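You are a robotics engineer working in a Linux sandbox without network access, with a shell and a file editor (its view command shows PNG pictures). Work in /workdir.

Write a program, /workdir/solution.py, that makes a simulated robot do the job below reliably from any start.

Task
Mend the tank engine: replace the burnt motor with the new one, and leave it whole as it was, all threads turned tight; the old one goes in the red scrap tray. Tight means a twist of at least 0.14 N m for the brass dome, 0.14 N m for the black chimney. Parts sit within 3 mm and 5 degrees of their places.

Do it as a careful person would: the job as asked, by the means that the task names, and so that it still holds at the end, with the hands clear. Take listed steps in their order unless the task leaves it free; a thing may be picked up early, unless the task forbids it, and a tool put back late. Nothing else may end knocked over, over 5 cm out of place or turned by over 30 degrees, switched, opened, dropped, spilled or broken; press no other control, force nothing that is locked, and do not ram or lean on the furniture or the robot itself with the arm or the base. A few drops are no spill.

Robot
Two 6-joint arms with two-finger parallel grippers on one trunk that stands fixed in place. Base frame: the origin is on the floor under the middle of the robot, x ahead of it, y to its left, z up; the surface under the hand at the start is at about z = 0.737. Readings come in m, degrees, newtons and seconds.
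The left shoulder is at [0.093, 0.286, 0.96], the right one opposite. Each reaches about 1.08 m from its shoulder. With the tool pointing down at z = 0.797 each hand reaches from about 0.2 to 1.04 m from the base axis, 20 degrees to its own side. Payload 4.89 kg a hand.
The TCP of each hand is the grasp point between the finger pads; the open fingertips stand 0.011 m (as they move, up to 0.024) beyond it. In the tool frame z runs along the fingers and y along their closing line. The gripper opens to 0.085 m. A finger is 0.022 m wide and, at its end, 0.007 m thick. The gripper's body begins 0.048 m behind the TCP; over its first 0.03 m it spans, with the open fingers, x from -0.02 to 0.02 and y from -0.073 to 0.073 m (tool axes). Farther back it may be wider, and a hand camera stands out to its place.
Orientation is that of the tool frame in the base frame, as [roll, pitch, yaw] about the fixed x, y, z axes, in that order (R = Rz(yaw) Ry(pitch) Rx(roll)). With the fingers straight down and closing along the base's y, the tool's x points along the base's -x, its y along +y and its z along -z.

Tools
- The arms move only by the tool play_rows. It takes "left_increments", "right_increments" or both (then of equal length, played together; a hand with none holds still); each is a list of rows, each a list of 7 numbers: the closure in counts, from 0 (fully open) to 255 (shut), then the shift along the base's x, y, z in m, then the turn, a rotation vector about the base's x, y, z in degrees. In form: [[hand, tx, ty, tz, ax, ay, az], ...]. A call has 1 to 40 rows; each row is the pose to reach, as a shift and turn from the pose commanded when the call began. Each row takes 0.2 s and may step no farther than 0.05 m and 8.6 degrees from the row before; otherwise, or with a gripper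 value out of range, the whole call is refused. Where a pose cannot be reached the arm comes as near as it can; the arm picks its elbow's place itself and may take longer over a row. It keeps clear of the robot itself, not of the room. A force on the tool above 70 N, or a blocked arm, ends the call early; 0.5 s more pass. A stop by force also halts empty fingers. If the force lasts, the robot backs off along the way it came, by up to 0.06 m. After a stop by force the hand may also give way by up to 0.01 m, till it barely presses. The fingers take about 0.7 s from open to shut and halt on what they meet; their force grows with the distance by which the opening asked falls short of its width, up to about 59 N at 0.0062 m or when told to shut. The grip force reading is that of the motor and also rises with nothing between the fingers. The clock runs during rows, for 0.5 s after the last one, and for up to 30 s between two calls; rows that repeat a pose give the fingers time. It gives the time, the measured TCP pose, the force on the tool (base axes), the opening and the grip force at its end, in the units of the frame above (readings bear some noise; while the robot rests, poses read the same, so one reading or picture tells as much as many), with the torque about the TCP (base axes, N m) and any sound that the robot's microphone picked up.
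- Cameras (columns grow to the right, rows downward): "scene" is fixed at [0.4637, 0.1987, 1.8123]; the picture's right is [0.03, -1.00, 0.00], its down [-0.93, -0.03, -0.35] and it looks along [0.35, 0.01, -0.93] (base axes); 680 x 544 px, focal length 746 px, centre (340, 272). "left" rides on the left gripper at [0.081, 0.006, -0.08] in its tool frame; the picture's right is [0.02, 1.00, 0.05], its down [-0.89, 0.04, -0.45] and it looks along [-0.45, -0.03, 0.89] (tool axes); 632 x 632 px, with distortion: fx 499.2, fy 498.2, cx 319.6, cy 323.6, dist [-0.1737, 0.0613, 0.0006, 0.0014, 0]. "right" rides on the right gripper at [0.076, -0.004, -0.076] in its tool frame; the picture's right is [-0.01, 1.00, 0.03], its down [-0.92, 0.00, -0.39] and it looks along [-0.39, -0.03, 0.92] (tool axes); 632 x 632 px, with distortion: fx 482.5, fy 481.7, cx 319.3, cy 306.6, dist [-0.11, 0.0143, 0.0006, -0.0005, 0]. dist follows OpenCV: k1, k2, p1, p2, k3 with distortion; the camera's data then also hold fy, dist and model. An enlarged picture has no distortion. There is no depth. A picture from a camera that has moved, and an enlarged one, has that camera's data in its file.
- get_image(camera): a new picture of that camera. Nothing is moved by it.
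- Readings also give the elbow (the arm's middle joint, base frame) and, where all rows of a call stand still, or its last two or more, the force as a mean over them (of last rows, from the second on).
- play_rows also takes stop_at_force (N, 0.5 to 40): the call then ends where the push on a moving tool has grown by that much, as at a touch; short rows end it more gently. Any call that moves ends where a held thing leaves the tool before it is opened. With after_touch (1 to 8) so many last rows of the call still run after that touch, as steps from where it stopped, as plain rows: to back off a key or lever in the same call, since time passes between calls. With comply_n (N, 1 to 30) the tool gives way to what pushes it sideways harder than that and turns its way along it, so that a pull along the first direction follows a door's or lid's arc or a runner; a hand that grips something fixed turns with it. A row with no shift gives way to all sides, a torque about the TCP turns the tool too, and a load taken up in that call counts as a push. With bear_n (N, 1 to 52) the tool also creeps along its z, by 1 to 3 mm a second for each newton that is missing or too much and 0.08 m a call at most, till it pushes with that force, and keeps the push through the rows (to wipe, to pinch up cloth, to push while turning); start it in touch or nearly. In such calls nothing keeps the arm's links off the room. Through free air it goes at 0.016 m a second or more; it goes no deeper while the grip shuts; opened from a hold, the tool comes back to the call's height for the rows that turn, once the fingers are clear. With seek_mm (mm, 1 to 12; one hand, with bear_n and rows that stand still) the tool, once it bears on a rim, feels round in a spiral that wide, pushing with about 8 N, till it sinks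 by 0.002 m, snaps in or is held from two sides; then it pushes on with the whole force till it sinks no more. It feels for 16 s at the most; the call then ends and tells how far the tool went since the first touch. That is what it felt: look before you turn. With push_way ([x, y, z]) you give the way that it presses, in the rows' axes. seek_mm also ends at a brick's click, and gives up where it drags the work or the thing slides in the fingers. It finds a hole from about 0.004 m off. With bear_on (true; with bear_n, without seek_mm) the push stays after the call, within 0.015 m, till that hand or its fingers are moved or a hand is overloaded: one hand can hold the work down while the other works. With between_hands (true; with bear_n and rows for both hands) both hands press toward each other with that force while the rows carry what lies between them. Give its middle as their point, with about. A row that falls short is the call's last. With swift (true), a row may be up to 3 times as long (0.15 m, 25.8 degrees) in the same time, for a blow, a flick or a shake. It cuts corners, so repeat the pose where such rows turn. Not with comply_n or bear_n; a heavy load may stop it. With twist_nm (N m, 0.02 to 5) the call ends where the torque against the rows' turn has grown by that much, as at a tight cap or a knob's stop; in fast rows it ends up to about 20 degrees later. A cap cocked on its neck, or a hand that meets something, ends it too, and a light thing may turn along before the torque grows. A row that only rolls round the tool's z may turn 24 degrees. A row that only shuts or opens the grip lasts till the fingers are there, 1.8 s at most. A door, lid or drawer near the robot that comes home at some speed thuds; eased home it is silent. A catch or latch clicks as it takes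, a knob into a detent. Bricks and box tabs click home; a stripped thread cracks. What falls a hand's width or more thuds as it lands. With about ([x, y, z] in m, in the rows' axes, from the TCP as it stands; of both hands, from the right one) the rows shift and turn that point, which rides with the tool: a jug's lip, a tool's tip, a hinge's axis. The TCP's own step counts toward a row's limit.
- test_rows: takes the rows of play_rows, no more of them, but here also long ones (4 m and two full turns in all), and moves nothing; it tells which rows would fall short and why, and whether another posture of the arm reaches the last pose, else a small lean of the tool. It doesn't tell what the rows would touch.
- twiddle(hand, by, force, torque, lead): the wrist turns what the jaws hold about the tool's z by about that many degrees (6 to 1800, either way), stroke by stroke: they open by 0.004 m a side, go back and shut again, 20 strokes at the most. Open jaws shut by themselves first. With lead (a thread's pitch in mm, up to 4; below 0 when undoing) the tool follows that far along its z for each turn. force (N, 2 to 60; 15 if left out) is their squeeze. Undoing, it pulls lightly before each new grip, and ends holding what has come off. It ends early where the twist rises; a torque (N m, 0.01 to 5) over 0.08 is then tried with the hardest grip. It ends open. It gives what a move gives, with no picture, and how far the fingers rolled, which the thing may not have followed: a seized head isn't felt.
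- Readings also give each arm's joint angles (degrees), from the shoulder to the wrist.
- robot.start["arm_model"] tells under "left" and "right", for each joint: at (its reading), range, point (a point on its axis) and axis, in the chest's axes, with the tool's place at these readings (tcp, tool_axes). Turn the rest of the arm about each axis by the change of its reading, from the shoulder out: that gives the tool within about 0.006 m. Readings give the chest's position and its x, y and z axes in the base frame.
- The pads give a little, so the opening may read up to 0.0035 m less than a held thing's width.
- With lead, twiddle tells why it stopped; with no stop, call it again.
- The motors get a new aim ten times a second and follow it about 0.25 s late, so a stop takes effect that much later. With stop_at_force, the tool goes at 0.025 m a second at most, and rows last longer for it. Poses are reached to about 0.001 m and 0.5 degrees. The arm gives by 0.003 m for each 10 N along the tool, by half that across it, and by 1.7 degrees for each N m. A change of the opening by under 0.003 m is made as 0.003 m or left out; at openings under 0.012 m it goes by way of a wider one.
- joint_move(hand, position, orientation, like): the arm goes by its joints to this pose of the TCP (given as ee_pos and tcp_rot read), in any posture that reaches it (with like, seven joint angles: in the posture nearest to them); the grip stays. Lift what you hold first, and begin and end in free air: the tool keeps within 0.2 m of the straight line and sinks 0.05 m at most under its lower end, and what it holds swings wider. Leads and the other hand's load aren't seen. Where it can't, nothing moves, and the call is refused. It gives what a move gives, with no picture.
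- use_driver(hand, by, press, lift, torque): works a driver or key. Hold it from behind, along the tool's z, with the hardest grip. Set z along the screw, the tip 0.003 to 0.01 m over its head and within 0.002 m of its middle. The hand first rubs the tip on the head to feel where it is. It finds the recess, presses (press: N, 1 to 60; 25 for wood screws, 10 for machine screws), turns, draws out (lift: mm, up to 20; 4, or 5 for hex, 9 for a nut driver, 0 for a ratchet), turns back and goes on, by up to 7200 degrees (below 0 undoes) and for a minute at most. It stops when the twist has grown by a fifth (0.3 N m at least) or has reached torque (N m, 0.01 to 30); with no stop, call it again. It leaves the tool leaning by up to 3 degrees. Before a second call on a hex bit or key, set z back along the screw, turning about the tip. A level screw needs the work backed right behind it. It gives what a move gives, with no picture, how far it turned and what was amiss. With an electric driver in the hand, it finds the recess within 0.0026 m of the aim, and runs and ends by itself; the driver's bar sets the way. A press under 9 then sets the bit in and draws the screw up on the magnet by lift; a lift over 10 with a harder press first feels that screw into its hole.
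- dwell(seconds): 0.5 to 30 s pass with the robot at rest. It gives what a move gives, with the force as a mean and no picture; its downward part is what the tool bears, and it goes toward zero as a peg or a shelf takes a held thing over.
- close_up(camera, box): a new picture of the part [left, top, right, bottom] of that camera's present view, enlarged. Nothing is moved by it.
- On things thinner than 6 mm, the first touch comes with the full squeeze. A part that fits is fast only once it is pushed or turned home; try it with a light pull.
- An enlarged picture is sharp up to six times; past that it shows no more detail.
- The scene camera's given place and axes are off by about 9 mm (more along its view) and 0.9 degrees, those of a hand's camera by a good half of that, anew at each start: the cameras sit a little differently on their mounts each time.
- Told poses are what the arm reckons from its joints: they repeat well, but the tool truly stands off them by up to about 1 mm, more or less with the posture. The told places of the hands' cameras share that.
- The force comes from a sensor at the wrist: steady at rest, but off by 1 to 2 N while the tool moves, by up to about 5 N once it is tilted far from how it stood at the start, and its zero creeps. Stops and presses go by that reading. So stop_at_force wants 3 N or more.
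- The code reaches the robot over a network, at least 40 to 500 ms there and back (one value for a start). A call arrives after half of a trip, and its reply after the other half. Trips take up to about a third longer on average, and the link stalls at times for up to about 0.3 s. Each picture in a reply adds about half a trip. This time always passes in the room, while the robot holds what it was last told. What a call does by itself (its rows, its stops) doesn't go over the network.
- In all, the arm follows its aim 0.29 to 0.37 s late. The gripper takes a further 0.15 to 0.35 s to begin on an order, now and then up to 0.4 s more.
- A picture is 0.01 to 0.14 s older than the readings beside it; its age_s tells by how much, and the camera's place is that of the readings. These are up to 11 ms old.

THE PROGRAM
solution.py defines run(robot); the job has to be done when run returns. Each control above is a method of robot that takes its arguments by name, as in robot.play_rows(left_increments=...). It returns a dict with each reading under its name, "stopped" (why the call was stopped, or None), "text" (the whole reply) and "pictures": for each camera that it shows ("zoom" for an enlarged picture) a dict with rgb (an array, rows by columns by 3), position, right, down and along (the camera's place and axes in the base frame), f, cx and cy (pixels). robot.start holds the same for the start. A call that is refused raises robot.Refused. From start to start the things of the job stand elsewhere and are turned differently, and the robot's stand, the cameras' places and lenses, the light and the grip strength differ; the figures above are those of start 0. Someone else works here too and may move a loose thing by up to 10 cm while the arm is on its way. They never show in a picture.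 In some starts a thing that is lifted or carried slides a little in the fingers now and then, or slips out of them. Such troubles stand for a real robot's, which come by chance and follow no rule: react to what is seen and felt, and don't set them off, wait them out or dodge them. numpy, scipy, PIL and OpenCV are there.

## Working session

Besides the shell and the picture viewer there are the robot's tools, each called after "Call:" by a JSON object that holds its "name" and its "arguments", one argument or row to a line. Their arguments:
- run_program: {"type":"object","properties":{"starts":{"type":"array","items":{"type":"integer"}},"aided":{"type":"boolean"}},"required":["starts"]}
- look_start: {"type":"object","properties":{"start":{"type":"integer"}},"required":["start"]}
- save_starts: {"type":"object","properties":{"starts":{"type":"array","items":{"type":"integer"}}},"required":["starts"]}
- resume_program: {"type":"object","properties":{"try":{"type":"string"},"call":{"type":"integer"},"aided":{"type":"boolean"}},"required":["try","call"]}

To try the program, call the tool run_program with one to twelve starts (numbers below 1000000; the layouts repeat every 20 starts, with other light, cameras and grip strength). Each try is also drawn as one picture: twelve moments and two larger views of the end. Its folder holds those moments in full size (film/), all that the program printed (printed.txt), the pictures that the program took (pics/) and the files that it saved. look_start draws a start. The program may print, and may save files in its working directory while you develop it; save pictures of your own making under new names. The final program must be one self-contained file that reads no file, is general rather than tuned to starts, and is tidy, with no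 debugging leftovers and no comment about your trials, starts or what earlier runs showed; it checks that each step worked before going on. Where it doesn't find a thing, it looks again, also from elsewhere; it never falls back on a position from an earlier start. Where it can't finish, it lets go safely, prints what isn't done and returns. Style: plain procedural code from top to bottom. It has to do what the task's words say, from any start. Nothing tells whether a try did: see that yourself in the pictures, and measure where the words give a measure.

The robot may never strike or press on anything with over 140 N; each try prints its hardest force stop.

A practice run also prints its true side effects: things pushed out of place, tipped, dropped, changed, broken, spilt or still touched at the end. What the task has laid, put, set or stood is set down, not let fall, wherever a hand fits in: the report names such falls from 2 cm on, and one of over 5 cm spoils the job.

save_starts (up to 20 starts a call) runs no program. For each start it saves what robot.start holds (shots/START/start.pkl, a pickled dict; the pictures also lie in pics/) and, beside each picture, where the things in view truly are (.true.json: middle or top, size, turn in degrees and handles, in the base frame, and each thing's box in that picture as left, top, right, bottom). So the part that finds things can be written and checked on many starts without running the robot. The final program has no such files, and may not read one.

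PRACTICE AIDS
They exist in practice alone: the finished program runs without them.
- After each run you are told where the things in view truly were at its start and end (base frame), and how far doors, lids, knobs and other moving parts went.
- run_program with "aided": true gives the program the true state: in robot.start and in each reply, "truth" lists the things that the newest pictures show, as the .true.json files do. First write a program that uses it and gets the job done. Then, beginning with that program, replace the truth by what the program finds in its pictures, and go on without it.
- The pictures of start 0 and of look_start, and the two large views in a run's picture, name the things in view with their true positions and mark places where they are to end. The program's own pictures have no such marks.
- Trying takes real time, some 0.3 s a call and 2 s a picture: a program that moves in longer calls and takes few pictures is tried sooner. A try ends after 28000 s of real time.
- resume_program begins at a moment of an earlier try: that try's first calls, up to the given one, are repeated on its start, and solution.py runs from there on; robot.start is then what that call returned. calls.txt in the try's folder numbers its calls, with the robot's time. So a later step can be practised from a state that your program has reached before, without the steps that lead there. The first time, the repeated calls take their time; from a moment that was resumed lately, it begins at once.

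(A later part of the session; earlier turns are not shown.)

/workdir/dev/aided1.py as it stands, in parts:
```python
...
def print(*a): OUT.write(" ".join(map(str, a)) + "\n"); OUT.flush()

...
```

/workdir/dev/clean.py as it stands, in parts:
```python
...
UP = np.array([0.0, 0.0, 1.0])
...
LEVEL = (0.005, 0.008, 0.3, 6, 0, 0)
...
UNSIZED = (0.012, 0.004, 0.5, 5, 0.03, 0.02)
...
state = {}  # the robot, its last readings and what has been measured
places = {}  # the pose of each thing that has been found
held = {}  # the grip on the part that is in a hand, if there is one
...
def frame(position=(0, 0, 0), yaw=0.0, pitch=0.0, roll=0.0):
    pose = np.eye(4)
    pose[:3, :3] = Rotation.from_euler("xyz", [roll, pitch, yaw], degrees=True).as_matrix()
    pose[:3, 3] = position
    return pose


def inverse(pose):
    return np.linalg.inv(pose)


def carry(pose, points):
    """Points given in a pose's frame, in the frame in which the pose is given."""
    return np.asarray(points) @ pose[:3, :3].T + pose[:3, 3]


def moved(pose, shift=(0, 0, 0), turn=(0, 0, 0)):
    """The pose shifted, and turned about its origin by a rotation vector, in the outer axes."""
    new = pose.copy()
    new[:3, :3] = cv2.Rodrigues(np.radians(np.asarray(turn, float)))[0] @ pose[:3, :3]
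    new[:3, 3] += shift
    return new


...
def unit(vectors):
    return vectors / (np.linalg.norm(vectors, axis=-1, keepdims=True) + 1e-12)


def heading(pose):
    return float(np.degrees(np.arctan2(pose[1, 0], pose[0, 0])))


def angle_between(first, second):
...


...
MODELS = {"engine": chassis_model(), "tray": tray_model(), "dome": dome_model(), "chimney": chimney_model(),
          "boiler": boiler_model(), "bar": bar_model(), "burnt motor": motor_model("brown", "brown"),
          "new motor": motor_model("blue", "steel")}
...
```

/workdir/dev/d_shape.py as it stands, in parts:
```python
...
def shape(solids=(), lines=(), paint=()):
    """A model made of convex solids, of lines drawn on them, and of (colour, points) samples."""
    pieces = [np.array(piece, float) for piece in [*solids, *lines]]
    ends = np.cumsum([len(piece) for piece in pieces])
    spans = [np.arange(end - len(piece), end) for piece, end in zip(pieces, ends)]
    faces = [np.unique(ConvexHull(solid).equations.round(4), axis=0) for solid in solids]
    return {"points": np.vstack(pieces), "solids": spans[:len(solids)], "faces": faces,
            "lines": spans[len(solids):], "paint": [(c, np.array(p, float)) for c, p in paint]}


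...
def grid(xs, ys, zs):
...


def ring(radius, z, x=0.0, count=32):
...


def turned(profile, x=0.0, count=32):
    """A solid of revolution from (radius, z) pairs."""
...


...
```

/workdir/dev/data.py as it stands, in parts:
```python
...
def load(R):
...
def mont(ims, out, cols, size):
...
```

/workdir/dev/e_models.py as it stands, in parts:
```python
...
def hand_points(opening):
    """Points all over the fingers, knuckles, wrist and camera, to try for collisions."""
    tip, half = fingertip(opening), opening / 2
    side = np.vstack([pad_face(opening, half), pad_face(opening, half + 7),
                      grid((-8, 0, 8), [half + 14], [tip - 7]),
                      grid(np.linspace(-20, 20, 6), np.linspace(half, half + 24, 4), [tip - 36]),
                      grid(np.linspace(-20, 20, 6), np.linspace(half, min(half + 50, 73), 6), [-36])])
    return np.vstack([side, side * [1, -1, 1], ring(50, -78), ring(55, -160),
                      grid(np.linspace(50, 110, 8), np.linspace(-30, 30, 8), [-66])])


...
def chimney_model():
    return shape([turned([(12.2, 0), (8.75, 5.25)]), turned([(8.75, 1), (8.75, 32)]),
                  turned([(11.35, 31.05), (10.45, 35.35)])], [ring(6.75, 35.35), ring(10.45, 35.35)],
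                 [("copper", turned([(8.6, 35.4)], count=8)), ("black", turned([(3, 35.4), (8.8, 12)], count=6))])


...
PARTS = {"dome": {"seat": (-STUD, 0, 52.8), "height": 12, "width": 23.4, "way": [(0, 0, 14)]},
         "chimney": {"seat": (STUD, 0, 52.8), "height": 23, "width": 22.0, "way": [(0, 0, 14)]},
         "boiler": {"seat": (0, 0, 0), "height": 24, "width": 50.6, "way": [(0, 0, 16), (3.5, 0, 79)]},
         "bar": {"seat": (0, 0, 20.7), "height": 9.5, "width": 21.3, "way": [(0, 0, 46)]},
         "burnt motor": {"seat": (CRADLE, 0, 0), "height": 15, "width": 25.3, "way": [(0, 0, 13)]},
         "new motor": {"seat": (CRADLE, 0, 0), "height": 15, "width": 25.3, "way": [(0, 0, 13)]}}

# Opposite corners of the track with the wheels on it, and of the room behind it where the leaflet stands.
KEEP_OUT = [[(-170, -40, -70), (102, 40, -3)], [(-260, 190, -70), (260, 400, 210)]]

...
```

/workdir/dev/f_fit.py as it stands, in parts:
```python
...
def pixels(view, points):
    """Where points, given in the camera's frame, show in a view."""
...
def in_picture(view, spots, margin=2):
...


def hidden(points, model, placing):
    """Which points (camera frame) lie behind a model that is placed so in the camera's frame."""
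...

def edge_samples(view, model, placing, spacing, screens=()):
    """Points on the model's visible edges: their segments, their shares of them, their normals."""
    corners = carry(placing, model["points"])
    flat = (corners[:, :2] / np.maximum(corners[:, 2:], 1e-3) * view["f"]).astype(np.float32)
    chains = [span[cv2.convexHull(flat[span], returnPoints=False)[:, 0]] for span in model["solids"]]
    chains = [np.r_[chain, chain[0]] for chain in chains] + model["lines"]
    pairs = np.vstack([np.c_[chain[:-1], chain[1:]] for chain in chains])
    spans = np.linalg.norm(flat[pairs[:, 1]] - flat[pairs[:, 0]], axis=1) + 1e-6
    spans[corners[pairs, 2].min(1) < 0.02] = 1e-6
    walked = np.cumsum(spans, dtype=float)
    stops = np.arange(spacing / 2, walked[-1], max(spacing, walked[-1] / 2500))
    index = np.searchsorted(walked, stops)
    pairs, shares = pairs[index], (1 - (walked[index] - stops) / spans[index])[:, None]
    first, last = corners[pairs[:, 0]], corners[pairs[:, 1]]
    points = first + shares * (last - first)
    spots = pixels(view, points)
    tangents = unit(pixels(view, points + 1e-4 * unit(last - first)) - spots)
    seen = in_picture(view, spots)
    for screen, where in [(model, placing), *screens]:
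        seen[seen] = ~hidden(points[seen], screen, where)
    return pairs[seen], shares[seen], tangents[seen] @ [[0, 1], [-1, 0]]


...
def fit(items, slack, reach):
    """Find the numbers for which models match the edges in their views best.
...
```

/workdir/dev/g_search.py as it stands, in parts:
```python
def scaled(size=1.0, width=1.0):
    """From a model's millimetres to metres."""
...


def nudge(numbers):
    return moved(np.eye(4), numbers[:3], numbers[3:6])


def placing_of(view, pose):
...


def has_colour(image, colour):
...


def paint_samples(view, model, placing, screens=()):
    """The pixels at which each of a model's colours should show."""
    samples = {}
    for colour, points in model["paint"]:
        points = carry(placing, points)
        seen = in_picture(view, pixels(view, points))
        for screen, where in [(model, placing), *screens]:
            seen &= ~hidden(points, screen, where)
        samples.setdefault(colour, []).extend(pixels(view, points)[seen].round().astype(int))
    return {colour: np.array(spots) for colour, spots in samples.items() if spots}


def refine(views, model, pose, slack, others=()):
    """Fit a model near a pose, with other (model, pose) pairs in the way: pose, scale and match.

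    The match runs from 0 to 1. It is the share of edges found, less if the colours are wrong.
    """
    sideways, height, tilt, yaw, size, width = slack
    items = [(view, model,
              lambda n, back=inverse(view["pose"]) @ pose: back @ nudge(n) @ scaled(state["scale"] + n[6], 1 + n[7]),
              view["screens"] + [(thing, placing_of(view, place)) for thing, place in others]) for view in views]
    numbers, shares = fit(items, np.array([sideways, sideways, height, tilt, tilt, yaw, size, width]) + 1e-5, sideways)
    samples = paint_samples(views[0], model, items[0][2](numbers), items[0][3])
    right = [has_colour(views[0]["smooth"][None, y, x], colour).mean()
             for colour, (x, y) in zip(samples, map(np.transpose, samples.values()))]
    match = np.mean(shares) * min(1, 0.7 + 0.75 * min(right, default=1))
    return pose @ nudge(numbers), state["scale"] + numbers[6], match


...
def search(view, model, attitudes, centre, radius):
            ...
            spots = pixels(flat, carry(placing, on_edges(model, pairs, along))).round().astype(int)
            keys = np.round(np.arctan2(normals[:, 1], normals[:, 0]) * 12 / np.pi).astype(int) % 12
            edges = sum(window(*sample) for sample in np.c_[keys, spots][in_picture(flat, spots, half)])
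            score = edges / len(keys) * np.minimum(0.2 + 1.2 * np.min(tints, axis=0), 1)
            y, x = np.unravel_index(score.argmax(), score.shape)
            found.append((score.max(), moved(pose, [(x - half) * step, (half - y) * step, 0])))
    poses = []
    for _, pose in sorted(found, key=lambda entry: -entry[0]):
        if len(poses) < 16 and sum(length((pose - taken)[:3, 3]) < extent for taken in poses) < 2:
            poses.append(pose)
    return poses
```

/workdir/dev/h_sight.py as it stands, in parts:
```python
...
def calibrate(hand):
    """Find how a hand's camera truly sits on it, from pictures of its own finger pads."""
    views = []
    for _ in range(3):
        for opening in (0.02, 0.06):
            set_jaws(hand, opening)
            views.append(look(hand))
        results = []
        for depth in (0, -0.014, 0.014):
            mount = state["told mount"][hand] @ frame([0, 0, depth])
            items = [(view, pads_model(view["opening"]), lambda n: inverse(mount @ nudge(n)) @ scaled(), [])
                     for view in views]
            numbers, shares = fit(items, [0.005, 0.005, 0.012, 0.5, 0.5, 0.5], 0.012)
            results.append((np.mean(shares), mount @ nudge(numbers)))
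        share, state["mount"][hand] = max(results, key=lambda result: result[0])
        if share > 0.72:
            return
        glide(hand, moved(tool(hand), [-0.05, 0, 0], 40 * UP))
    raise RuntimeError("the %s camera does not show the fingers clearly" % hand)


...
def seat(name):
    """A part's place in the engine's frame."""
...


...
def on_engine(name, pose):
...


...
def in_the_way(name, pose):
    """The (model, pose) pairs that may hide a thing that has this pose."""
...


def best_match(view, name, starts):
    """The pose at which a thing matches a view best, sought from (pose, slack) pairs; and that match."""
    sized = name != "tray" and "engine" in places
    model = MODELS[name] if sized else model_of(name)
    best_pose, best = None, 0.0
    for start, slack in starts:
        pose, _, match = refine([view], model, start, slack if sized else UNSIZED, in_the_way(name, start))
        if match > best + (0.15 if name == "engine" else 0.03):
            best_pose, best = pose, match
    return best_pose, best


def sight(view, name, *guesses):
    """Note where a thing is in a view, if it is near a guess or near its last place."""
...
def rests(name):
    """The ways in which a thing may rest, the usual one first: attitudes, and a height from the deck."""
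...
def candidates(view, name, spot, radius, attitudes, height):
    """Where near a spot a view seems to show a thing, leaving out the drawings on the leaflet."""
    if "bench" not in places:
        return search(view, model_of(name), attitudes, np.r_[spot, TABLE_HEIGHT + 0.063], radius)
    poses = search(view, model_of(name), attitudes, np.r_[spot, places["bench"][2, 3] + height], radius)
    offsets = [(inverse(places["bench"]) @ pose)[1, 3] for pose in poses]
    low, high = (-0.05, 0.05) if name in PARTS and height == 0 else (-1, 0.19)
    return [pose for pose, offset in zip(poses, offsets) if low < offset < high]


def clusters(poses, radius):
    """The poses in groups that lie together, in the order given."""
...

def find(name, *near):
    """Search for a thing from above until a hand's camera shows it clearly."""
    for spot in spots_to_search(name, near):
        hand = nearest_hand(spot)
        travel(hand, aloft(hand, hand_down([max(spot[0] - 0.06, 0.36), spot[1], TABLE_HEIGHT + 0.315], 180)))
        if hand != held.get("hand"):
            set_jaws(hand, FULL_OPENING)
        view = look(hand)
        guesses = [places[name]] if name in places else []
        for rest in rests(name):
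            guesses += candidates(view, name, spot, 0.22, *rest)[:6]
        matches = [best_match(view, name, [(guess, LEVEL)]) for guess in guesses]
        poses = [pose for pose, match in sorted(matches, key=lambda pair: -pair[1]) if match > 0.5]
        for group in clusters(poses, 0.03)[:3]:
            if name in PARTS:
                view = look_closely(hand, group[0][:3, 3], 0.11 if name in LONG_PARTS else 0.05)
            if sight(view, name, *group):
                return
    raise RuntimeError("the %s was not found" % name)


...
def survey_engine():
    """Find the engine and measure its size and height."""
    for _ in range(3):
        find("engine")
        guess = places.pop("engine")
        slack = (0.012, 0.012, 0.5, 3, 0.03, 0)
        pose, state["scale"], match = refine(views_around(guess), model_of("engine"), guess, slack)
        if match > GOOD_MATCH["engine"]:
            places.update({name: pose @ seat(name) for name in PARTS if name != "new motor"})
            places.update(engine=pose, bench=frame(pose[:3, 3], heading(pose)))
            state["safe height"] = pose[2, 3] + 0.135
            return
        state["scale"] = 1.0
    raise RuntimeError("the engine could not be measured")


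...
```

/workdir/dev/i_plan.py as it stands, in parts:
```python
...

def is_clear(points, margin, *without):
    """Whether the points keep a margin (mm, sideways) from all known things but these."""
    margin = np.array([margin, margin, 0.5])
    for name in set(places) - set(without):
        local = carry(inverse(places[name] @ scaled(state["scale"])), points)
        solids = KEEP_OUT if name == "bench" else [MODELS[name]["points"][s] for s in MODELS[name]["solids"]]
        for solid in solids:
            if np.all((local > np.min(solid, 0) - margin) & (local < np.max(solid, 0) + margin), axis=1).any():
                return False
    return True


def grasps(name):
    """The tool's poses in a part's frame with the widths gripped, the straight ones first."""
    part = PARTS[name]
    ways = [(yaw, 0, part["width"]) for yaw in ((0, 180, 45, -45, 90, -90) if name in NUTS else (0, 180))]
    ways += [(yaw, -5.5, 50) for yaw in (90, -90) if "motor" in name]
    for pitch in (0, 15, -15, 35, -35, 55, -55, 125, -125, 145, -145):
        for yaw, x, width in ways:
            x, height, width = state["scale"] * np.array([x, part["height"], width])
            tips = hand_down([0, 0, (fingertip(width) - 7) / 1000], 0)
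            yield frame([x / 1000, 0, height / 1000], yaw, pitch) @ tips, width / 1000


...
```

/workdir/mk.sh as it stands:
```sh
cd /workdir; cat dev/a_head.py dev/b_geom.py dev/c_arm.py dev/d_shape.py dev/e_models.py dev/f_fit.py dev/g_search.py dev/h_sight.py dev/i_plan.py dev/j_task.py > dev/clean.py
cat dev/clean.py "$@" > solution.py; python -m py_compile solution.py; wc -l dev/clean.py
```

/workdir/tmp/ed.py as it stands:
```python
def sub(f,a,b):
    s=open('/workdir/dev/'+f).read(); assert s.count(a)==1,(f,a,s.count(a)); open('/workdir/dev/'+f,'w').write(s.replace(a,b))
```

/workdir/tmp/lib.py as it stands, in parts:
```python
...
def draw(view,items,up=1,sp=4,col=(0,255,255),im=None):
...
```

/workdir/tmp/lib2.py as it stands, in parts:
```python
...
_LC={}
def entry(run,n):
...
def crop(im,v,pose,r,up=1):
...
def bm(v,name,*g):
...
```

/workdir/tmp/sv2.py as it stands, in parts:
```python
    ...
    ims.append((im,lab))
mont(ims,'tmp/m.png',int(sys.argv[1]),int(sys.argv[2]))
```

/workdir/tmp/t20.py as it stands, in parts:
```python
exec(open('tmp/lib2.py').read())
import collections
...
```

```bash
cd /workdir && cat > tmp/e20.py <<'E'
exec(open('tmp/ed.py').read())
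sub('f_fit.py','''def edge_samples(view''','''def visible(view, points, screens):
    """Which points (camera frame) are in the picture and behind none of these placed models."""
    seen = in_picture(view, pixels(view, points))
    for screen, placing in screens:
        seen[seen] = ~hidden(points[seen], screen, placing)
    return seen


def edge_samples(view''')
sub('f_fit.py','''    spots = pixels(view, points)
    tangents = unit(pixels(view, points + 1e-4 * unit(last - first)) - spots)
    seen = in_picture(view, spots)
    for screen, where in [(model, placing), *screens]:
        seen[seen] = ~hidden(points[seen], screen, where)
''','''    tangents = unit(pixels(view, points + 1e-4 * unit(last - first)) - pixels(view, points))
    seen = visible(view, points, [(model, placing), *screens])
''')
sub('f_fit.py','''        seen = in_picture(view, pixels(view, points))
        for screen, where in [(model, placing), *screens]:
            seen &= ~hidden(points, screen, where)
''','''        seen = visible(view, points, [(model, placing), *screens])
''')
sub('f_fit.py','''def nudge(numbers):
    return moved(np.eye(4), numbers[:3], numbers[3:6])
''','''def nudged(pose, numbers):
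    return moved(pose, numbers[:3], numbers[3:6])
''')
s=open('dev/f_fit.py').read(); i=s.index('def refine(')
s=s[:i]+'''def refine(views, model, pose, slack, others=(), exposed=0.0):
    """Fit a model near a pose, with other (model, pose) pairs in the way: pose, scale and match.

    The match runs from 0 to 1. It is the share of edges found, less if the colours are wrong,
    and nothing unless the exposed share of the model is in sight.
    """
    def placing(view):
        return lambda n: inverse(view["pose"]) @ nudged(pose, n) @ scaled(state["scale"] + n[6], 1 + n[7])

    def screens(view):
        return view["screens"] + [(thing, placing_of(view, place)) for thing, place in others]

    sideways, height, tilt, yaw, size, width = np.array(slack) + 1e-5
    numbers, shares = fit([(view, model, placing(view), screens(view)) for view in views],
                          [sideways, sideways, height, tilt, tilt, yaw, size, width], slack[0])
    view, found = views[0], placing(views[0])(numbers)
    right = [has_colour(view["smooth"][None, spots[:, 1], spots[:, 0]], colour).mean()
             for colour, spots in paint_samples(view, model, found, screens(view)).items()]
    in_sight = visible(view, carry(found, model["points"]), screens(view)).mean() >= exposed
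    match = in_sight * np.mean(shares) * min(1, 0.7 + 0.75 * min(right, default=1))
    return nudged(pose, numbers), state["scale"] + numbers[6], match
'''
open('dev/f_fit.py','w').write(s)
sub('h_sight.py','lambda n: inverse(mount @ nudge(n)) @ scaled()','lambda n: inverse(mount @ nudged(np.eye(4), n)) @ scaled()')
sub('h_sight.py','mount @ nudge(numbers)','mount @ nudged(np.eye(4), numbers)')
sub('h_sight.py','''    best_pose, best = None, 0.0
    for start, slack in starts:
        pose, _, match = refine([view], model, start, slack if sized else UNSIZED, in_the_way(name, start))
''','''    exposed = 0 if name in ("engine", held.get("name")) else 0.55
    best_pose, best = None, 0.0
    for start, slack in starts:
        pose, _, match = refine([view], model, start, slack if sized else UNSIZED, in_the_way(name, start), exposed)
''')
E
python tmp/e20.py && sh mk.sh && cat > tmp/t21.py <<'E'
# replay the wide views of searches
exec(open('tmp/lib2.py').read())
fp=lambda P:"(%.0f %.0f %.0f y%.0f t%.0f)"%(*(P[:3,3]*1000),heading(P),angle_between(P[:3,2],UP))
ims=[]
for a in sys.argv[1:]:
    run,mx=a.split(','); R=glob.glob('runs/'+run.replace(':','_start'))[0]; L=load(R); _LC[R]=L; c=0
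    for n,e in enumerate(L):
        if len(e['fits'])<4 or 'new motor' not in e['places']: continue
        c+=1
        if c>int(mx): break
        v,e=entry(run,n); name=e['fits'][0][0]; spot=v['tool'][:2,3]+[0.06,0]; t=time.time()
        guesses=[places[name]]
        for rest in rests(name): guesses+=candidates(v,name,spot,0.22,*rest)[:6]
        M=sorted([best_match(v,name,[(g,LEVEL)]) for g in guesses],key=lambda p:-p[1]); M=[m for m in M if m[1]>0.4]
        G=clusters([m[0] for m in M],0.03)[:3]; sc=lambda p:[m[1] for m in M if m[0] is p][0]
        print(run,n,name,'%.1fs'%(time.time()-t),' '.join('%.2f%s'%(sc(g[0]),fp(inverse(places['bench'])@g[0])) for g in G))
        im=v['rgb'].copy()
        for g,col in zip(G,[(0,255,255),(255,0,255),(0,0,255)]): im=draw(v,[(MODELS[name],g[0])],1,4,col,im=im)
        ims.append((im,'%s,%d %s'%(run,n,name)))
mont(ims,'tmp/m.png',4,480)
E
python tmp/t21.py 017:59,3 017:51,3 017:40,4 017:56,2 017:46,4
```

```text
Traceback (most recent call last):
  File "/workdir/tmp/e20.py", line 19, in <module>
    sub('f_fit.py','''        seen = in_picture(view, pixels(view, points))
    ~~~^^^^^^^^^^^^^^^^^^^^^^^^^^^^^^^^^^^^^^^^^^^^^^^^^^^^^^^^^^^^^^^^^^^^
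  File "<string>", line 2, in sub
AssertionError: ('f_fit.py', '        seen = in_picture(view, pixels(view, points))\n        for screen, where in [(model, placing), *screens]:\n            seen &= ~hidden(points, screen, where)\n', 0)
python3.13: can't open file '/workdir/tmp/t21.py': [Errno 2] No such file or directory
```

View /workdir/tmp/m.png

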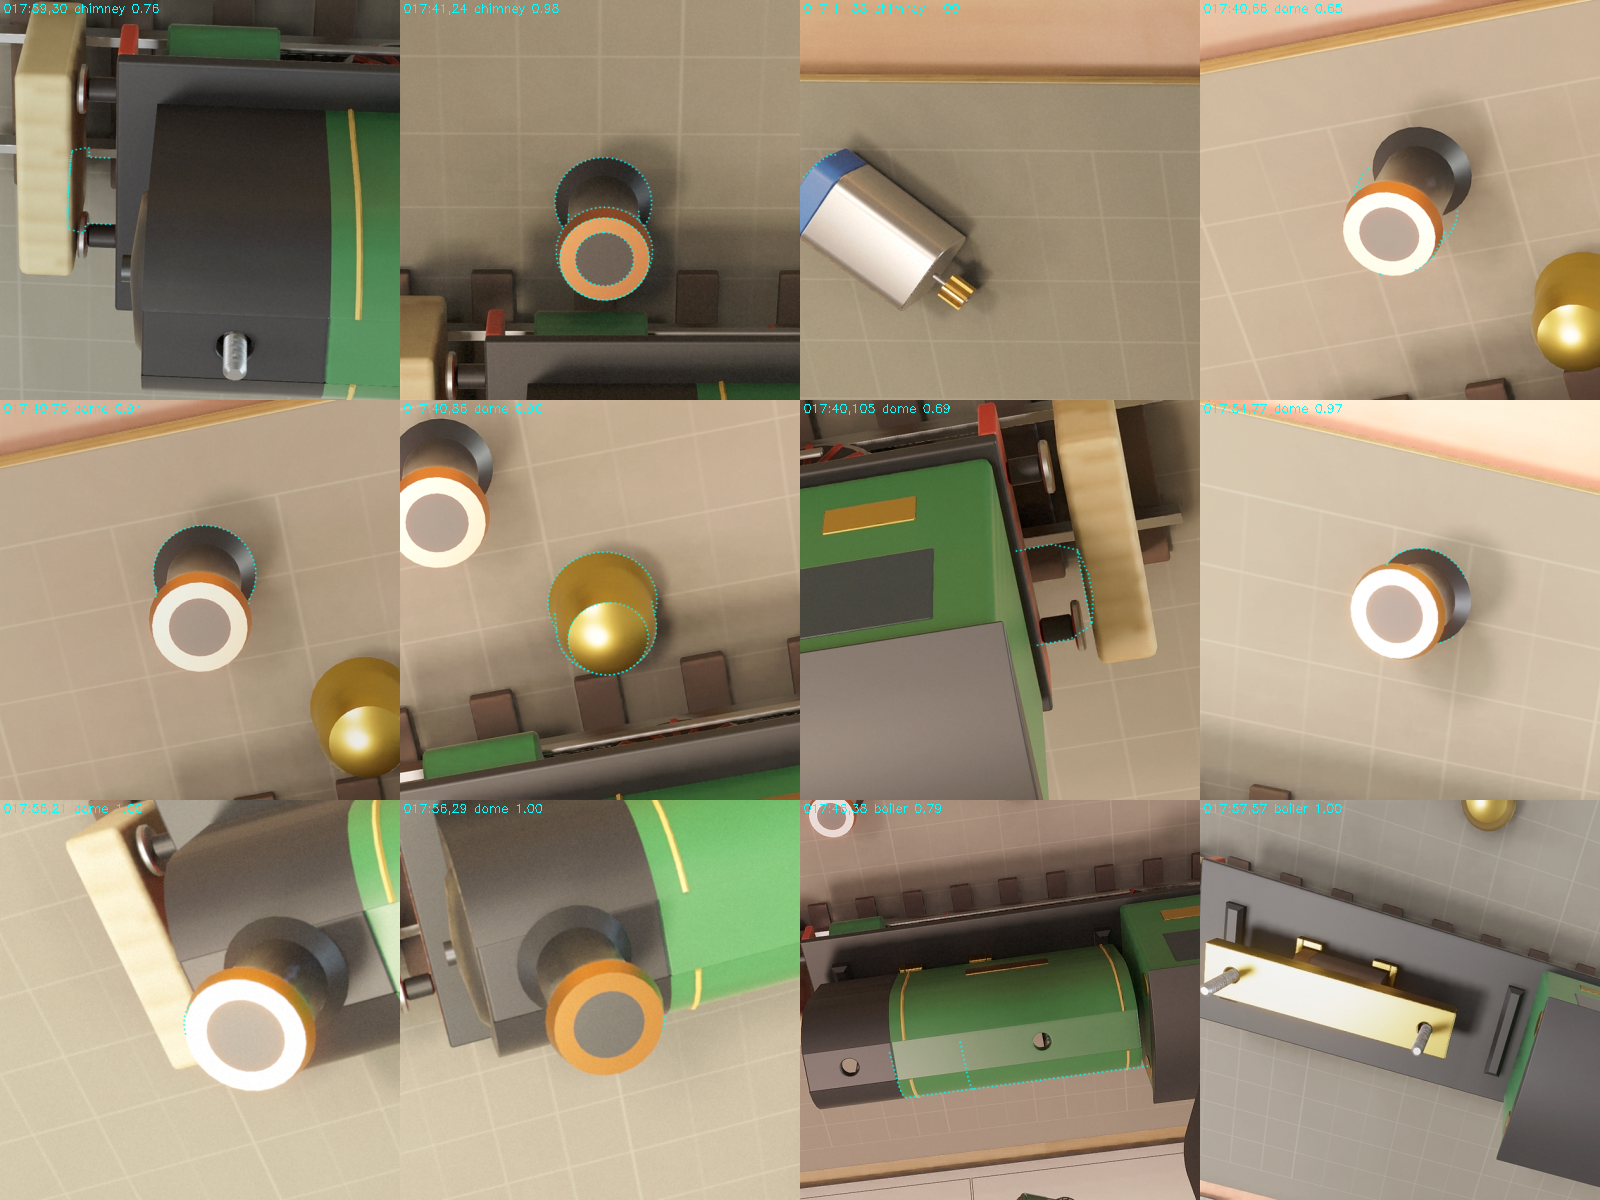

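```bash
cd /workdir && grep -n -A14 "def paint_samples" dev/f_fit.py; grep -n "visible" dev/f_fit.py; grep -n "^def " dev/f_fit.py dev/g_search.py
```

```text
36:def visible(view, points, screens):
45:    """Points on the model's visible edges: their segments, their shares of them, their normals."""
60:    seen = visible(view, points, [(model, placing), *screens])
dev/f_fit.py:5:def pixels(view, points):
dev/f_fit.py:17:def in_picture(view, spots, margin=2):
dev/f_fit.py:22:def hidden(points, model, placing):
dev/f_fit.py:36:def visible(view, points, screens):
dev/f_fit.py:44:def edge_samples(view, model, placing, spacing, screens=()):
dev/f_fit.py:64:def on_edges(model, pairs, shares):
dev/f_fit.py:68:def edges_across(view, spots, normals, reach):
dev/f_fit.py:85:def fit(items, slack, reach):
dev/g_search.py:3:def scaled(size=1.0, width=1.0):
dev/g_search.py:8:def nudge(numbers):
dev/g_search.py:12:def placing_of(view, pose):
dev/g_search.py:16:def has_colour(image, colour):
dev/g_search.py:24:def paint_samples(view, model, placing, screens=()):
dev/g_search.py:36:def refine(views, model, pose, slack, others=()):
dev/g_search.py:55:def overhead(view, centre, size, step):
dev/g_search.py:69:def evidence(flat, colours):
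dev/g_search.py:81:def search(view, model, attitudes, centre, radius):
```

```bash
cd /workdir && python - <<'E'
s=open('tmp/e20.py').read()
i=s.index("sub('f_fit.py','''        seen = in_picture(view, pixels")
s="exec(open('tmp/ed.py').read())\n"+s[i:].replace('f_fit.py','g_search.py')
s=s.replace("i=s.index('def refine(')","i=s.index('def refine('); j=s.index('\\n\\n# ------',i)").replace("numbers[6], match\n'''","numbers[6], match\n'''+s[j:]")
exec(s)
E
sh mk.sh && cat > tmp/t21.py <<'E'
# replay the wide views of searches
exec(open('tmp/lib2.py').read())
fp=lambda P:"(%.0f %.0f %.0f y%.0f t%.0f)"%(*(P[:3,3]*1000),heading(P),angle_between(P[:3,2],UP))
ims=[]
for a in sys.argv[1:]:
    run,mx=a.split(','); R=glob.glob('runs/'+run.replace(':','_start'))[0]; L=load(R); _LC[R]=L; c=0
    for n,e in enumerate(L):
        if len(e['fits'])<4 or 'new motor' not in e['places']: continue
        c+=1
        if c>int(mx): break
        v,e=entry(run,n); name=e['fits'][0][0]; spot=v['tool'][:2,3]+[0.06,0]; t=time.time()
        guesses=[places[name]]
        for rest in rests(name): guesses+=candidates(v,name,spot,0.22,*rest)[:6]
        M=sorted([best_match(v,name,[(g,LEVEL)]) for g in guesses],key=lambda p:-p[1]); M=[m for m in M if m[1]>0.4]
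        G=clusters([m[0] for m in M],0.03)[:3]; sc=lambda p:[m[1] for m in M if m[0] is p][0]
        print(run,n,name,'%.1fs'%(time.time()-t),' '.join('%.2f%s'%(sc(g[0]),fp(inverse(places['bench'])@g[0])) for g in G))
        im=v['rgb'].copy()
        for g,col in zip(G,[(0,255,255),(255,0,255),(0,0,255)]): im=draw(v,[(MODELS[name],g[0])],1,4,col,im=im)
        ims.append((im,'%s,%d %s'%(run,n,name)))
mont(ims,'tmp/m.png',4,440)
E
python tmp/t21.py 017:59,3 017:51,3 017:40,4 017:56,2 017:46,4
```

```text
1347 dev/clean.py
017:59 22 chimney 4.2s 0.79(44 -89 -49 y94 t92) 0.76(191 -167 -41 y-98 t92) 0.61(32 -125 -42 y-90 t92)
017:59 29 chimney 4.0s 0.86(48 27 -43 y-179 t92) 0.75(44 -86 -49 y87 t97) 0.74(46 -120 -42 y-87 t92)
017:59 36 chimney 4.3s 0.85(48 27 -45 y1 t88) 0.73(44 -87 -43 y91 t92) 0.66(45 -121 -45 y-89 t92)
017:51 16 dome 2.4s 0.74(-140 -29 0 y-83 t0) 0.71(70 -7 -42 y144 t92) 0.70(-164 -8 -56 y-82 t0)
017:51 20 dome 2.1s 0.67(74 -10 13 y96 t92) 0.42(-135 174 -57 y-83 t0) 0.41(-209 176 -56 y-83 t0)
017:51 23 dome 2.2s 0.91(-56 -207 -44 y-82 t92) 0.80(-146 -4 -44 y23 t92) 0.61(-127 -49 10 y23 t92)
017:40 22 chimney 3.3s 0.98(44 0 54 y-90 t0) 0.80(241 -93 -41 y92 t92) 0.55(-40 -96 -42 y89 t92)
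017:40 40 burnt motor 6.3s 0.79(-326 79 -53 y8 t0) 0.60(-334 47 14 y-172 t90) 0.53(-162 -18 -0 y-90 t0)
017:40 49 bar 2.5s 0.99(-203 -216 -65 y-4 t0) 0.59(-165 -23 1 y78 t0) 0.55(-320 -405 -43 y180 t90)
017:40 65 dome 2.3s 0.77(4 -49 -43 y150 t92) 0.73(-175 -16 -41 y180 t92) 0.70(-143 -36 14 y-9 t92)
017:56 16 dome 2.4s 0.74(-164 -27 10 y177 t92) 0.62(163 -141 -42 y73 t92) 0.59(-135 -39 11 y14 t92)
017:56 20 dome 1.9s 0.63(99 11 -57 y-99 t0) 0.55(72 -12 14 y102 t92)
017:46 22 chimney 3.3s 0.65(39 -42 -43 y93 t92) 0.54(-5 -58 -43 y176 t92) 0.46(211 -96 -56 y-103 t0)
017:46 29 chimney 3.5s 0.73(-129 30 -44 y2 t92) 0.72(-177 -14 10 y176 t92) 0.72(37 -43 -41 y95 t92)
017:46 37 boiler 5.6s 0.87(-21 34 -32 y0 t90) 0.71(-44 59 -57 y-180 t0) 0.70(8 -24 22 y0 t90)
017:46 42 engine 5.0s 0.74(0 1 -0 y1 t0) 0.54(-133 -95 9 y-180 t0)
```

View /workdir/tmp/m.png

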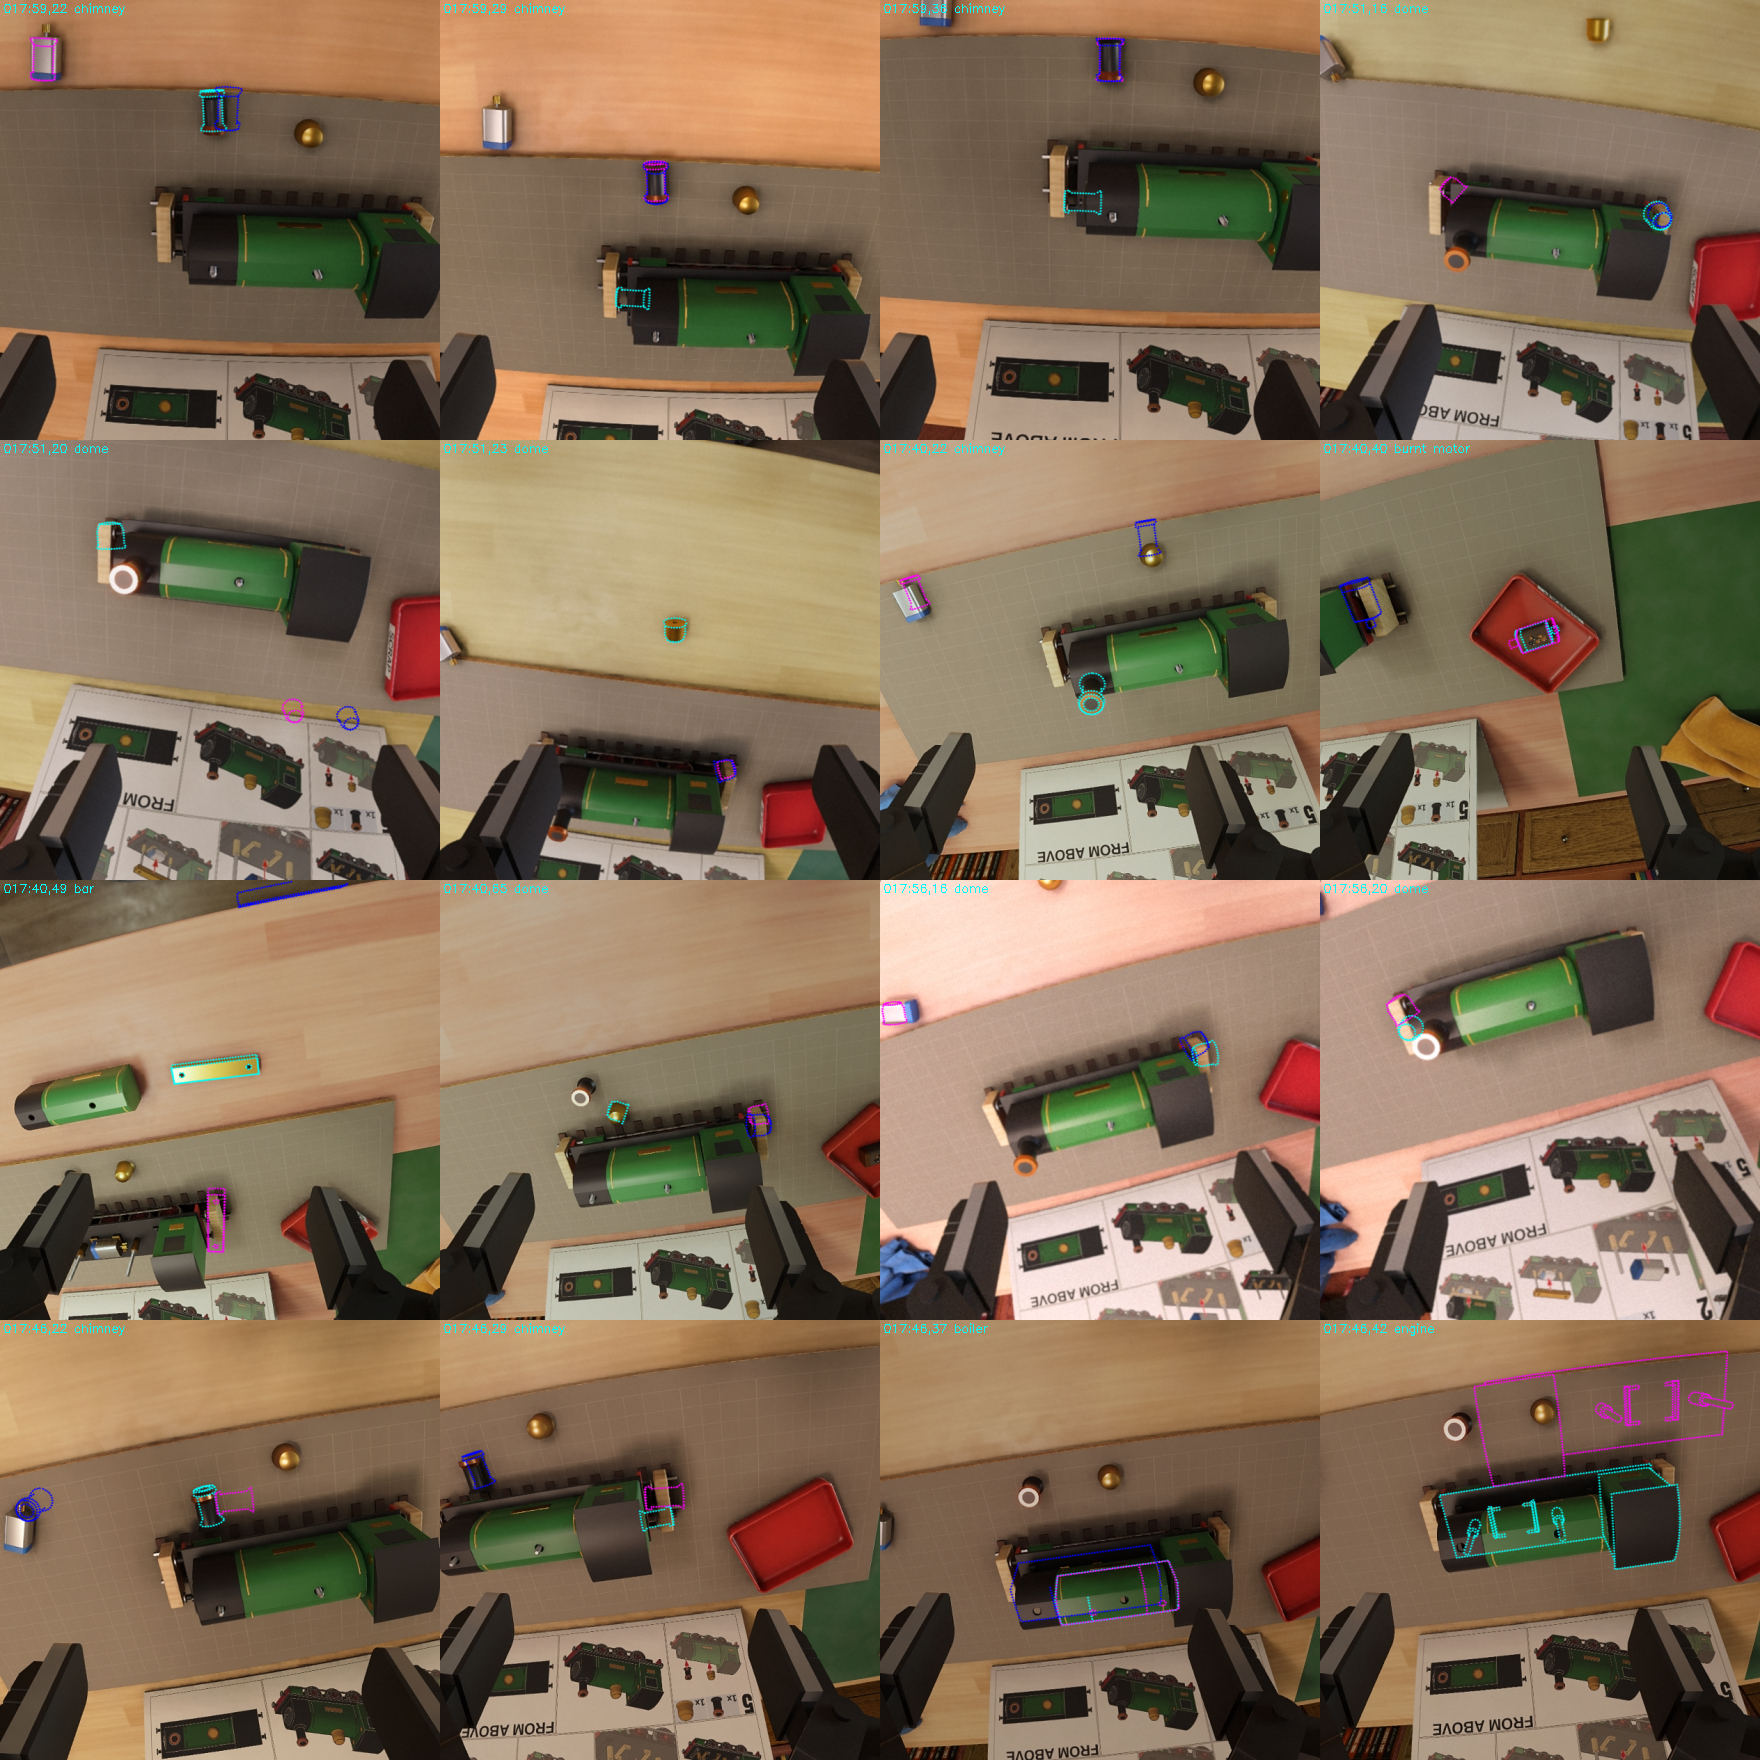

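```bash
cd /workdir && cat tmp/t18.py && cat > tmp/e21.py <<'E'
exec(open('tmp/ed.py').read())
# ---- models
sub('d_shape.py','''    return {"points": np.vstack(pieces), "solids": spans[:len(solids)], "faces": faces,
            "lines": spans[len(solids):], "paint": [(c, np.array(p, float)) for c, p in paint]}
''','''    points = np.vstack(pieces)
    return {"points": points, "solids": spans[:len(solids)], "faces": faces, "lines": spans[len(solids):],
            "boxes": [(np.min(solid, 0), np.max(solid, 0)) for solid in solids],
            "bulk": grid(*np.linspace(points.min(0), points.max(0), 6).T),
            "paint": [(colour, np.array(spots, float)) for colour, spots in paint]}
''')
sub('e_models.py','''                 [("copper", turned([(8.6, 35.4)], count=8)), ("black", turned([(3, 35.4), (8.8, 12)], count=6))])''',
'''                 [("copper", turned([(8.6, 35.4), (11, 33.2)], count=8)),
                  ("black", turned([(3, 35.4), (8.8, 12), (10.6, 2.6)], count=6))])''')
sub('e_models.py','''ring(50, -78), ring(55, -160),
''','''ring(50, -78), ring(55, -160), ring(95, -210), ring(140, -210),
''')
sub('e_models.py','''# Opposite corners of the track with the wheels on it, and of the room behind it where the leaflet stands.
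KEEP_OUT = [[(-170, -40, -70), (102, 40, -3)], [(-260, 190, -70), (260, 400, 210)]]''',
'''# Opposite corners of the track, of the running gear on it, and of the room where the leaflet stands.
KEEP_OUT = np.array([[(-170, -31, -70), (102, 31, -25)], [(-170, -37, -25), (102, 37, -3)],
                     [(-260, 190, -70), (260, 400, 210)]])''')
sub('g_search.py','carry(found, model["points"]), screens(view)).mean()','carry(found, model["bulk"]), screens(view)).mean()')
# ---- sight
sub('h_sight.py','''def best_match(view, name, starts):''','''def is_clear(points, margin, *without):
    """Whether the points keep a margin (mm, sideways) from all known things but these."""
    margin = np.array([margin, margin, 0.5])
    for name in set(places) - set(without):
        local = carry(inverse(places[name] @ scaled(state["scale"])), points)
        for low, high in KEEP_OUT if name == "bench" else MODELS[name]["boxes"]:
            if np.all((local > low - margin) & (local < high + margin), axis=1).any():
                return False
    return True


def could_rest(name, pose):
    """Whether a loose part could be at this pose: outside other things, and neither sunk nor afloat."""
    if name not in PARTS or name == held.get("name") or on_engine(name, pose):
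        return True
    bulk = carry(pose @ scaled(state["scale"]), MODELS[name]["bulk"])
    local = carry(inverse(places["engine"]), bulk)
    borne = -0.08 < local[:, 2].min() < -0.035 or np.all(np.abs(local.mean(0)[:2]) < [0.085, 0.04])
    return borne and is_clear([bulk.mean(0)], 5, name, "tray")


def best_match(view, name, starts):''')
sub('h_sight.py','''        if match > best + (0.15 if name == "engine" else 0.03):''','''        if match > best + (0.15 if name == "engine" else 0.03) and could_rest(name, pose):''')
sub('h_sight.py','''    offsets = [(inverse(places["bench"]) @ pose)[1, 3] for pose in poses]
    low, high = (-0.05, 0.05) if name in PARTS and height == 0 else (-1, 0.19)
    return [pose for pose, offset in zip(poses, offsets) if low < offset < high]
''','''    return [pose for pose in poses if (inverse(places["bench"]) @ pose)[1, 3] < 0.19 and could_rest(name, pose)]
''')
sub('g_search.py','if len(poses) < 16 and','if len(poses) < 24 and')
sub('h_sight.py','''def find(name, *near):''','''def likely_poses(view, name, spot):
    """Poses at which a thing matches a view: its last one, over its seat, or at rest near a spot."""
    guesses = [places[name]] if name in places else []
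    if guesses and name in PARTS:
        way = np.linspace(0, PARTS[name]["way"][-1], 6) / 1000
        guesses += [places["engine"] @ moved(seat(name), shift) for shift in way]
    for rest in rests(name):
        guesses += candidates(view, name, spot, 0.22, *rest)[:6]
    matches = [best_match(view, name, [(guess, LEVEL)]) for guess in guesses]
    return [pose for pose, match in sorted(matches, key=lambda pair: -pair[1]) if match > 0.5]


def find(name, *near):''')
sub('h_sight.py','''        guesses = [places[name]] if name in places else []
        for rest in rests(name):
            guesses += candidates(view, name, spot, 0.22, *rest)[:6]
        matches = [best_match(view, name, [(guess, LEVEL)]) for guess in guesses]
        poses = [pose for pose, match in sorted(matches, key=lambda pair: -pair[1]) if match > 0.5]
        for group in clusters(poses, 0.03)[:3]:
''','''        for group in clusters(likely_poses(view, name, spot), 0.045)[:3]:
''')
s=open('dev/i_plan.py').read(); i=s.index('def is_clear'); j=s.index('def grasps'); open('dev/i_plan.py','w').write(s[:i]+s[j:])
E
python tmp/e21.py; sh mk.sh; python - <<'E'
s=open('/workdir/tmp/t21.py').read()
i=s.index("        guesses=[places"); j=s.index("        print(run")
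s=s[:i]+'''        M=[]; _f=best_match
        best_match=lambda *a:(M.append(_f(*a)),M[-1])[1]
        G=clusters(likely_poses(v,name,spot),0.045)[:3]; best_match=_f; sc=lambda p:[m[1] for m in M if m[0] is p][0]
'''+s[j:]
open('/workdir/tmp/t21.py','w').write(s)
E
python tmp/t21.py 017:59,3 017:51,3 017:40,4 017:56,2 017:46,3 017:57,3 017:54,5 017:44,4 017:41,3
```

```text
# planner Monte Carlo with moved things and noisy grasps
import pickle,glob,json,time,sys
exec(open('tmp/lib.py').read()); exec(compile(open('dev/clean.py').read(),'dev/clean.py','exec'))
from multiprocessing import Pool
def one(n):
    rng=np.random.default_rng(n+int(sys.argv[1]))
    class Rb: start=pickle.load(open('shots/%d/start.pkl'%n,'rb'))
    T={**truths(n+20),**truths(n)}
    for R in glob.glob('runs/0[01][09]_start%d'%n):
        for e in load(R):
            for x in e['truth']: T.setdefault(x['name'],x)
    s=T['saddle tank boiler']['size'][0]/.151; state.update(robot=Rb,readings=Rb.start,scale=s); o='%2d'%n; tm=0
    f=lambda k:frame([*T[k]['centre'][:2],T[k]['foot_top_z'][0]],T[k]['yaw'])
    def shove(name):
        for _ in range(50):
            a=rng.uniform(0,6.28); d=rng.uniform(.04,.1); p=moved(places[name],[d*np.cos(a),d*np.sin(a),0],rng.uniform(-10,10)*UP)
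            body = grid(*np.linspace(MODELS[name]["points"].min(0), MODELS[name]["points"].max(0), 8).T)
            if is_clear(carry(p@scaled(s),body),15,name) and p[0,3]<0.98: places[name]=p; return
    for rep in range(int(sys.argv[2])):
        places.clear(); E=f('saddle tank boiler')@frame([.0085,0,0]); places.update(engine=E,bench=E); places.update({k:E@seat(k) for k in PARTS}); places['new motor']=f('new motor')@frame([.0055,0,0])
        places['tray']=f('red scrap tray') if 'red scrap tray' in T else frame(T['engine scrap']['top'],T['engine scrap']['yaw'])
        if rep%2: shove('tray')
        for name,a in STEPS:
            w=None
            for k in range(6):
                if rep and k<2 and name not in fitted_parts() and rng.random()<.6: shove(name)
                t=time.time(); g=choose_grip(name,a); tm=max(tm,time.time()-t)
                if g is None: w='nogrip'; break
                held.update(g); held['grasp']=g['grasp']@nudge(rng.normal(0,1,6)*[.001,.0003,.001,.5,.5,.5])
                w,p=next(((w,p) for op in goals(name,a) for w,p in op if workable(held,places[w]@p,w)),('noplace',None)); held.clear()
                if p is None: break
                places[name]=places[w]@p
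                if w==a: break
            if w!=a: o+=' FAIL %s>%s %s %s;'%(name,a,w,((inverse(E)@places[name])[:2,3]*1000).round()); break
            if k>1 or k and not rep: o+=' %s%d'%(name[:3],k)
    return o+' max %.1fs'%tm
with Pool(2) as P: print('\n'.join(P.map(one,range(20),1)))
1366 dev/clean.py
017:59 22 chimney 4.4s 0.76(45 -89 -48 y92 t92) 0.56(53 -24 11 y179 t92)
017:59 29 chimney 4.1s 0.74(46 -120 -42 y-87 t92) 0.73(53 -14 12 y-176 t92) 0.51(-199 -7 -46 y-141 t92)
017:59 36 chimney 4.4s 0.72(44 -87 -43 y91 t92) 0.65(54 5 11 y-177 t92)
017:51 16 dome 2.5s 0.62(-56 -205 -45 y-82 t92) 0.55(64 -34 13 y-180 t92)
017:51 20 dome 2.3s 0.70(75 -10 12 y93 t92)
017:51 23 dome 2.3s 0.91(-56 -207 -44 y-82 t92)
017:40 22 chimney 3.4s 0.98(44 0 54 y-90 t0) 0.61(-43 -97 -43 y91 t92) 0.55(34 -97 -43 y91 t92)
017:40 40 burnt motor 6.2s 0.79(-326 79 -53 y8 t0) 0.51(-377 92 -55 y-140 t0)
017:40 49 bar 2.8s 0.99(-203 -216 -65 y-4 t0) 0.79(1 1 67 y0 t0) 0.55(-320 -405 -43 y180 t90)
017:40 65 dome 2.4s 0.77(4 -49 -43 y150 t92) 0.68(62 -37 12 y173 t92)
017:56 16 dome 2.4s 0.52(71 -20 13 y100 t92)
017:56 20 dome 2.0s 0.64(63 -22 13 y-179 t92)
017:46 22 chimney 3.7s 0.65(39 -42 -43 y93 t92) 0.54(-5 -58 -43 y176 t92)
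017:46 29 chimney 3.7s 0.72(37 -43 -41 y95 t92)
017:46 37 boiler 5.6s 0.68(15 113 -0 y-180 t180) 0.64(3 1 11 y1 t0)
017:57 16 dome 3.0s 0.88(-44 1 55 y-90 t0) 0.54(77 -16 13 y98 t92)
017:57 35 boiler 7.5s 0.80(40 -213 -38 y11 t90) 0.51(-1 1 41 y-0 t0)
017:57 42 boiler 8.4s 0.53(-68 -17 5 y0 t0)
017:54 46 bar 2.6s 0.99(-194 -208 -63 y-0 t0) 0.65(-313 -384 -61 y-180 t0) 0.59(-427 -74 -45 y90 t90)
017:54 52 bar 2.5s 0.99(-158 -167 -61 y179 t0) 0.63(-339 -346 -46 y-180 t90) 0.63(-305 -384 -60 y-180 t0)
017:54 64 boiler 5.7s 0.95(-1 -0 -1 y0 t0) 0.58(-42 84 -1 y-180 t180)
017:54 68 dome 2.6s 0.88(-41 0 52 y-90 t0)
017:54 76 dome 2.7s 0.94(-41 1 53 y-90 t0)
017:44 22 chimney 3.8s 0.94(42 0 54 y-90 t0) 0.56(-42 -95 -43 y91 t92)
017:44 36 bar 2.1s 0.80(-106 -104 -54 y101 t0) 0.56(-338 -137 -57 y-180 t0) 0.55(-176 -138 -55 y-180 t0)
017:44 45 burnt motor 4.4s 0.87(3 -0 -6 y-2 t0) 0.57(35 -105 -39 y88 t90) 0.52(91 -10 11 y-89 t90)
017:44 52 burnt motor 6.7s 0.85(1 -7 3 y0 t8) 0.54(-44 -107 -54 y89 t0)
017:41 16 dome 2.6s 0.82(-42 -79 -55 y-87 t0) 0.52(75 -30 -0 y-87 t0)
017:41 23 chimney 3.5s 0.89(42 -48 -54 y-87 t0) 0.58(55 -4 13 y-163 t92)
017:41 30 chimney 3.4s 0.87(42 -48 -52 y-86 t0) 0.75(55 -1 14 y-171 t92)
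```

```bash
cd /workdir && cat > tmp/t22.py <<'E'
exec(open('tmp/lib2.py').read())
ims=[]
for a in sys.argv[1:]:
    run,n=a.split(','); v,e=entry(run,int(n)); name,g,p,m=e['fits'][-1]
    L=MODELS[name]['points'][:,2].max()*state['scale']/1000
    for q in (g,g@frame([0,0,L],roll=180)):
        p,m=bm(v,name,q); ims.append((crop(draw(v,[(MODELS[name],p)],1,7),v,p,0.03),'%s %.2f t%.0f'%(a,m,angle_between(p[:3,2],UP))))
mont(ims,'tmp/m.png',4,330)
E
grep -E " v(2[3-9]|3[0-4]) chimney" runs/017_start59/out.txt | awk '{print $2}' | uniq -c | tr '\n' ' '; grep -E " v(2[3-9]|3[0-5]) chimney" runs/017_start46/out.txt | awk '{print $2}' | uniq -c| tr '\n' ' '; python tmp/t22.py 017:59,24 017:59,28 017:46,30 017:46,34 017:62,17 017:51,24
```

```text
      1 v23       1 v24       1 v28      21 v29       1 v30       1 v23      19 v29       1 v30       1 v34       1 v35 
```

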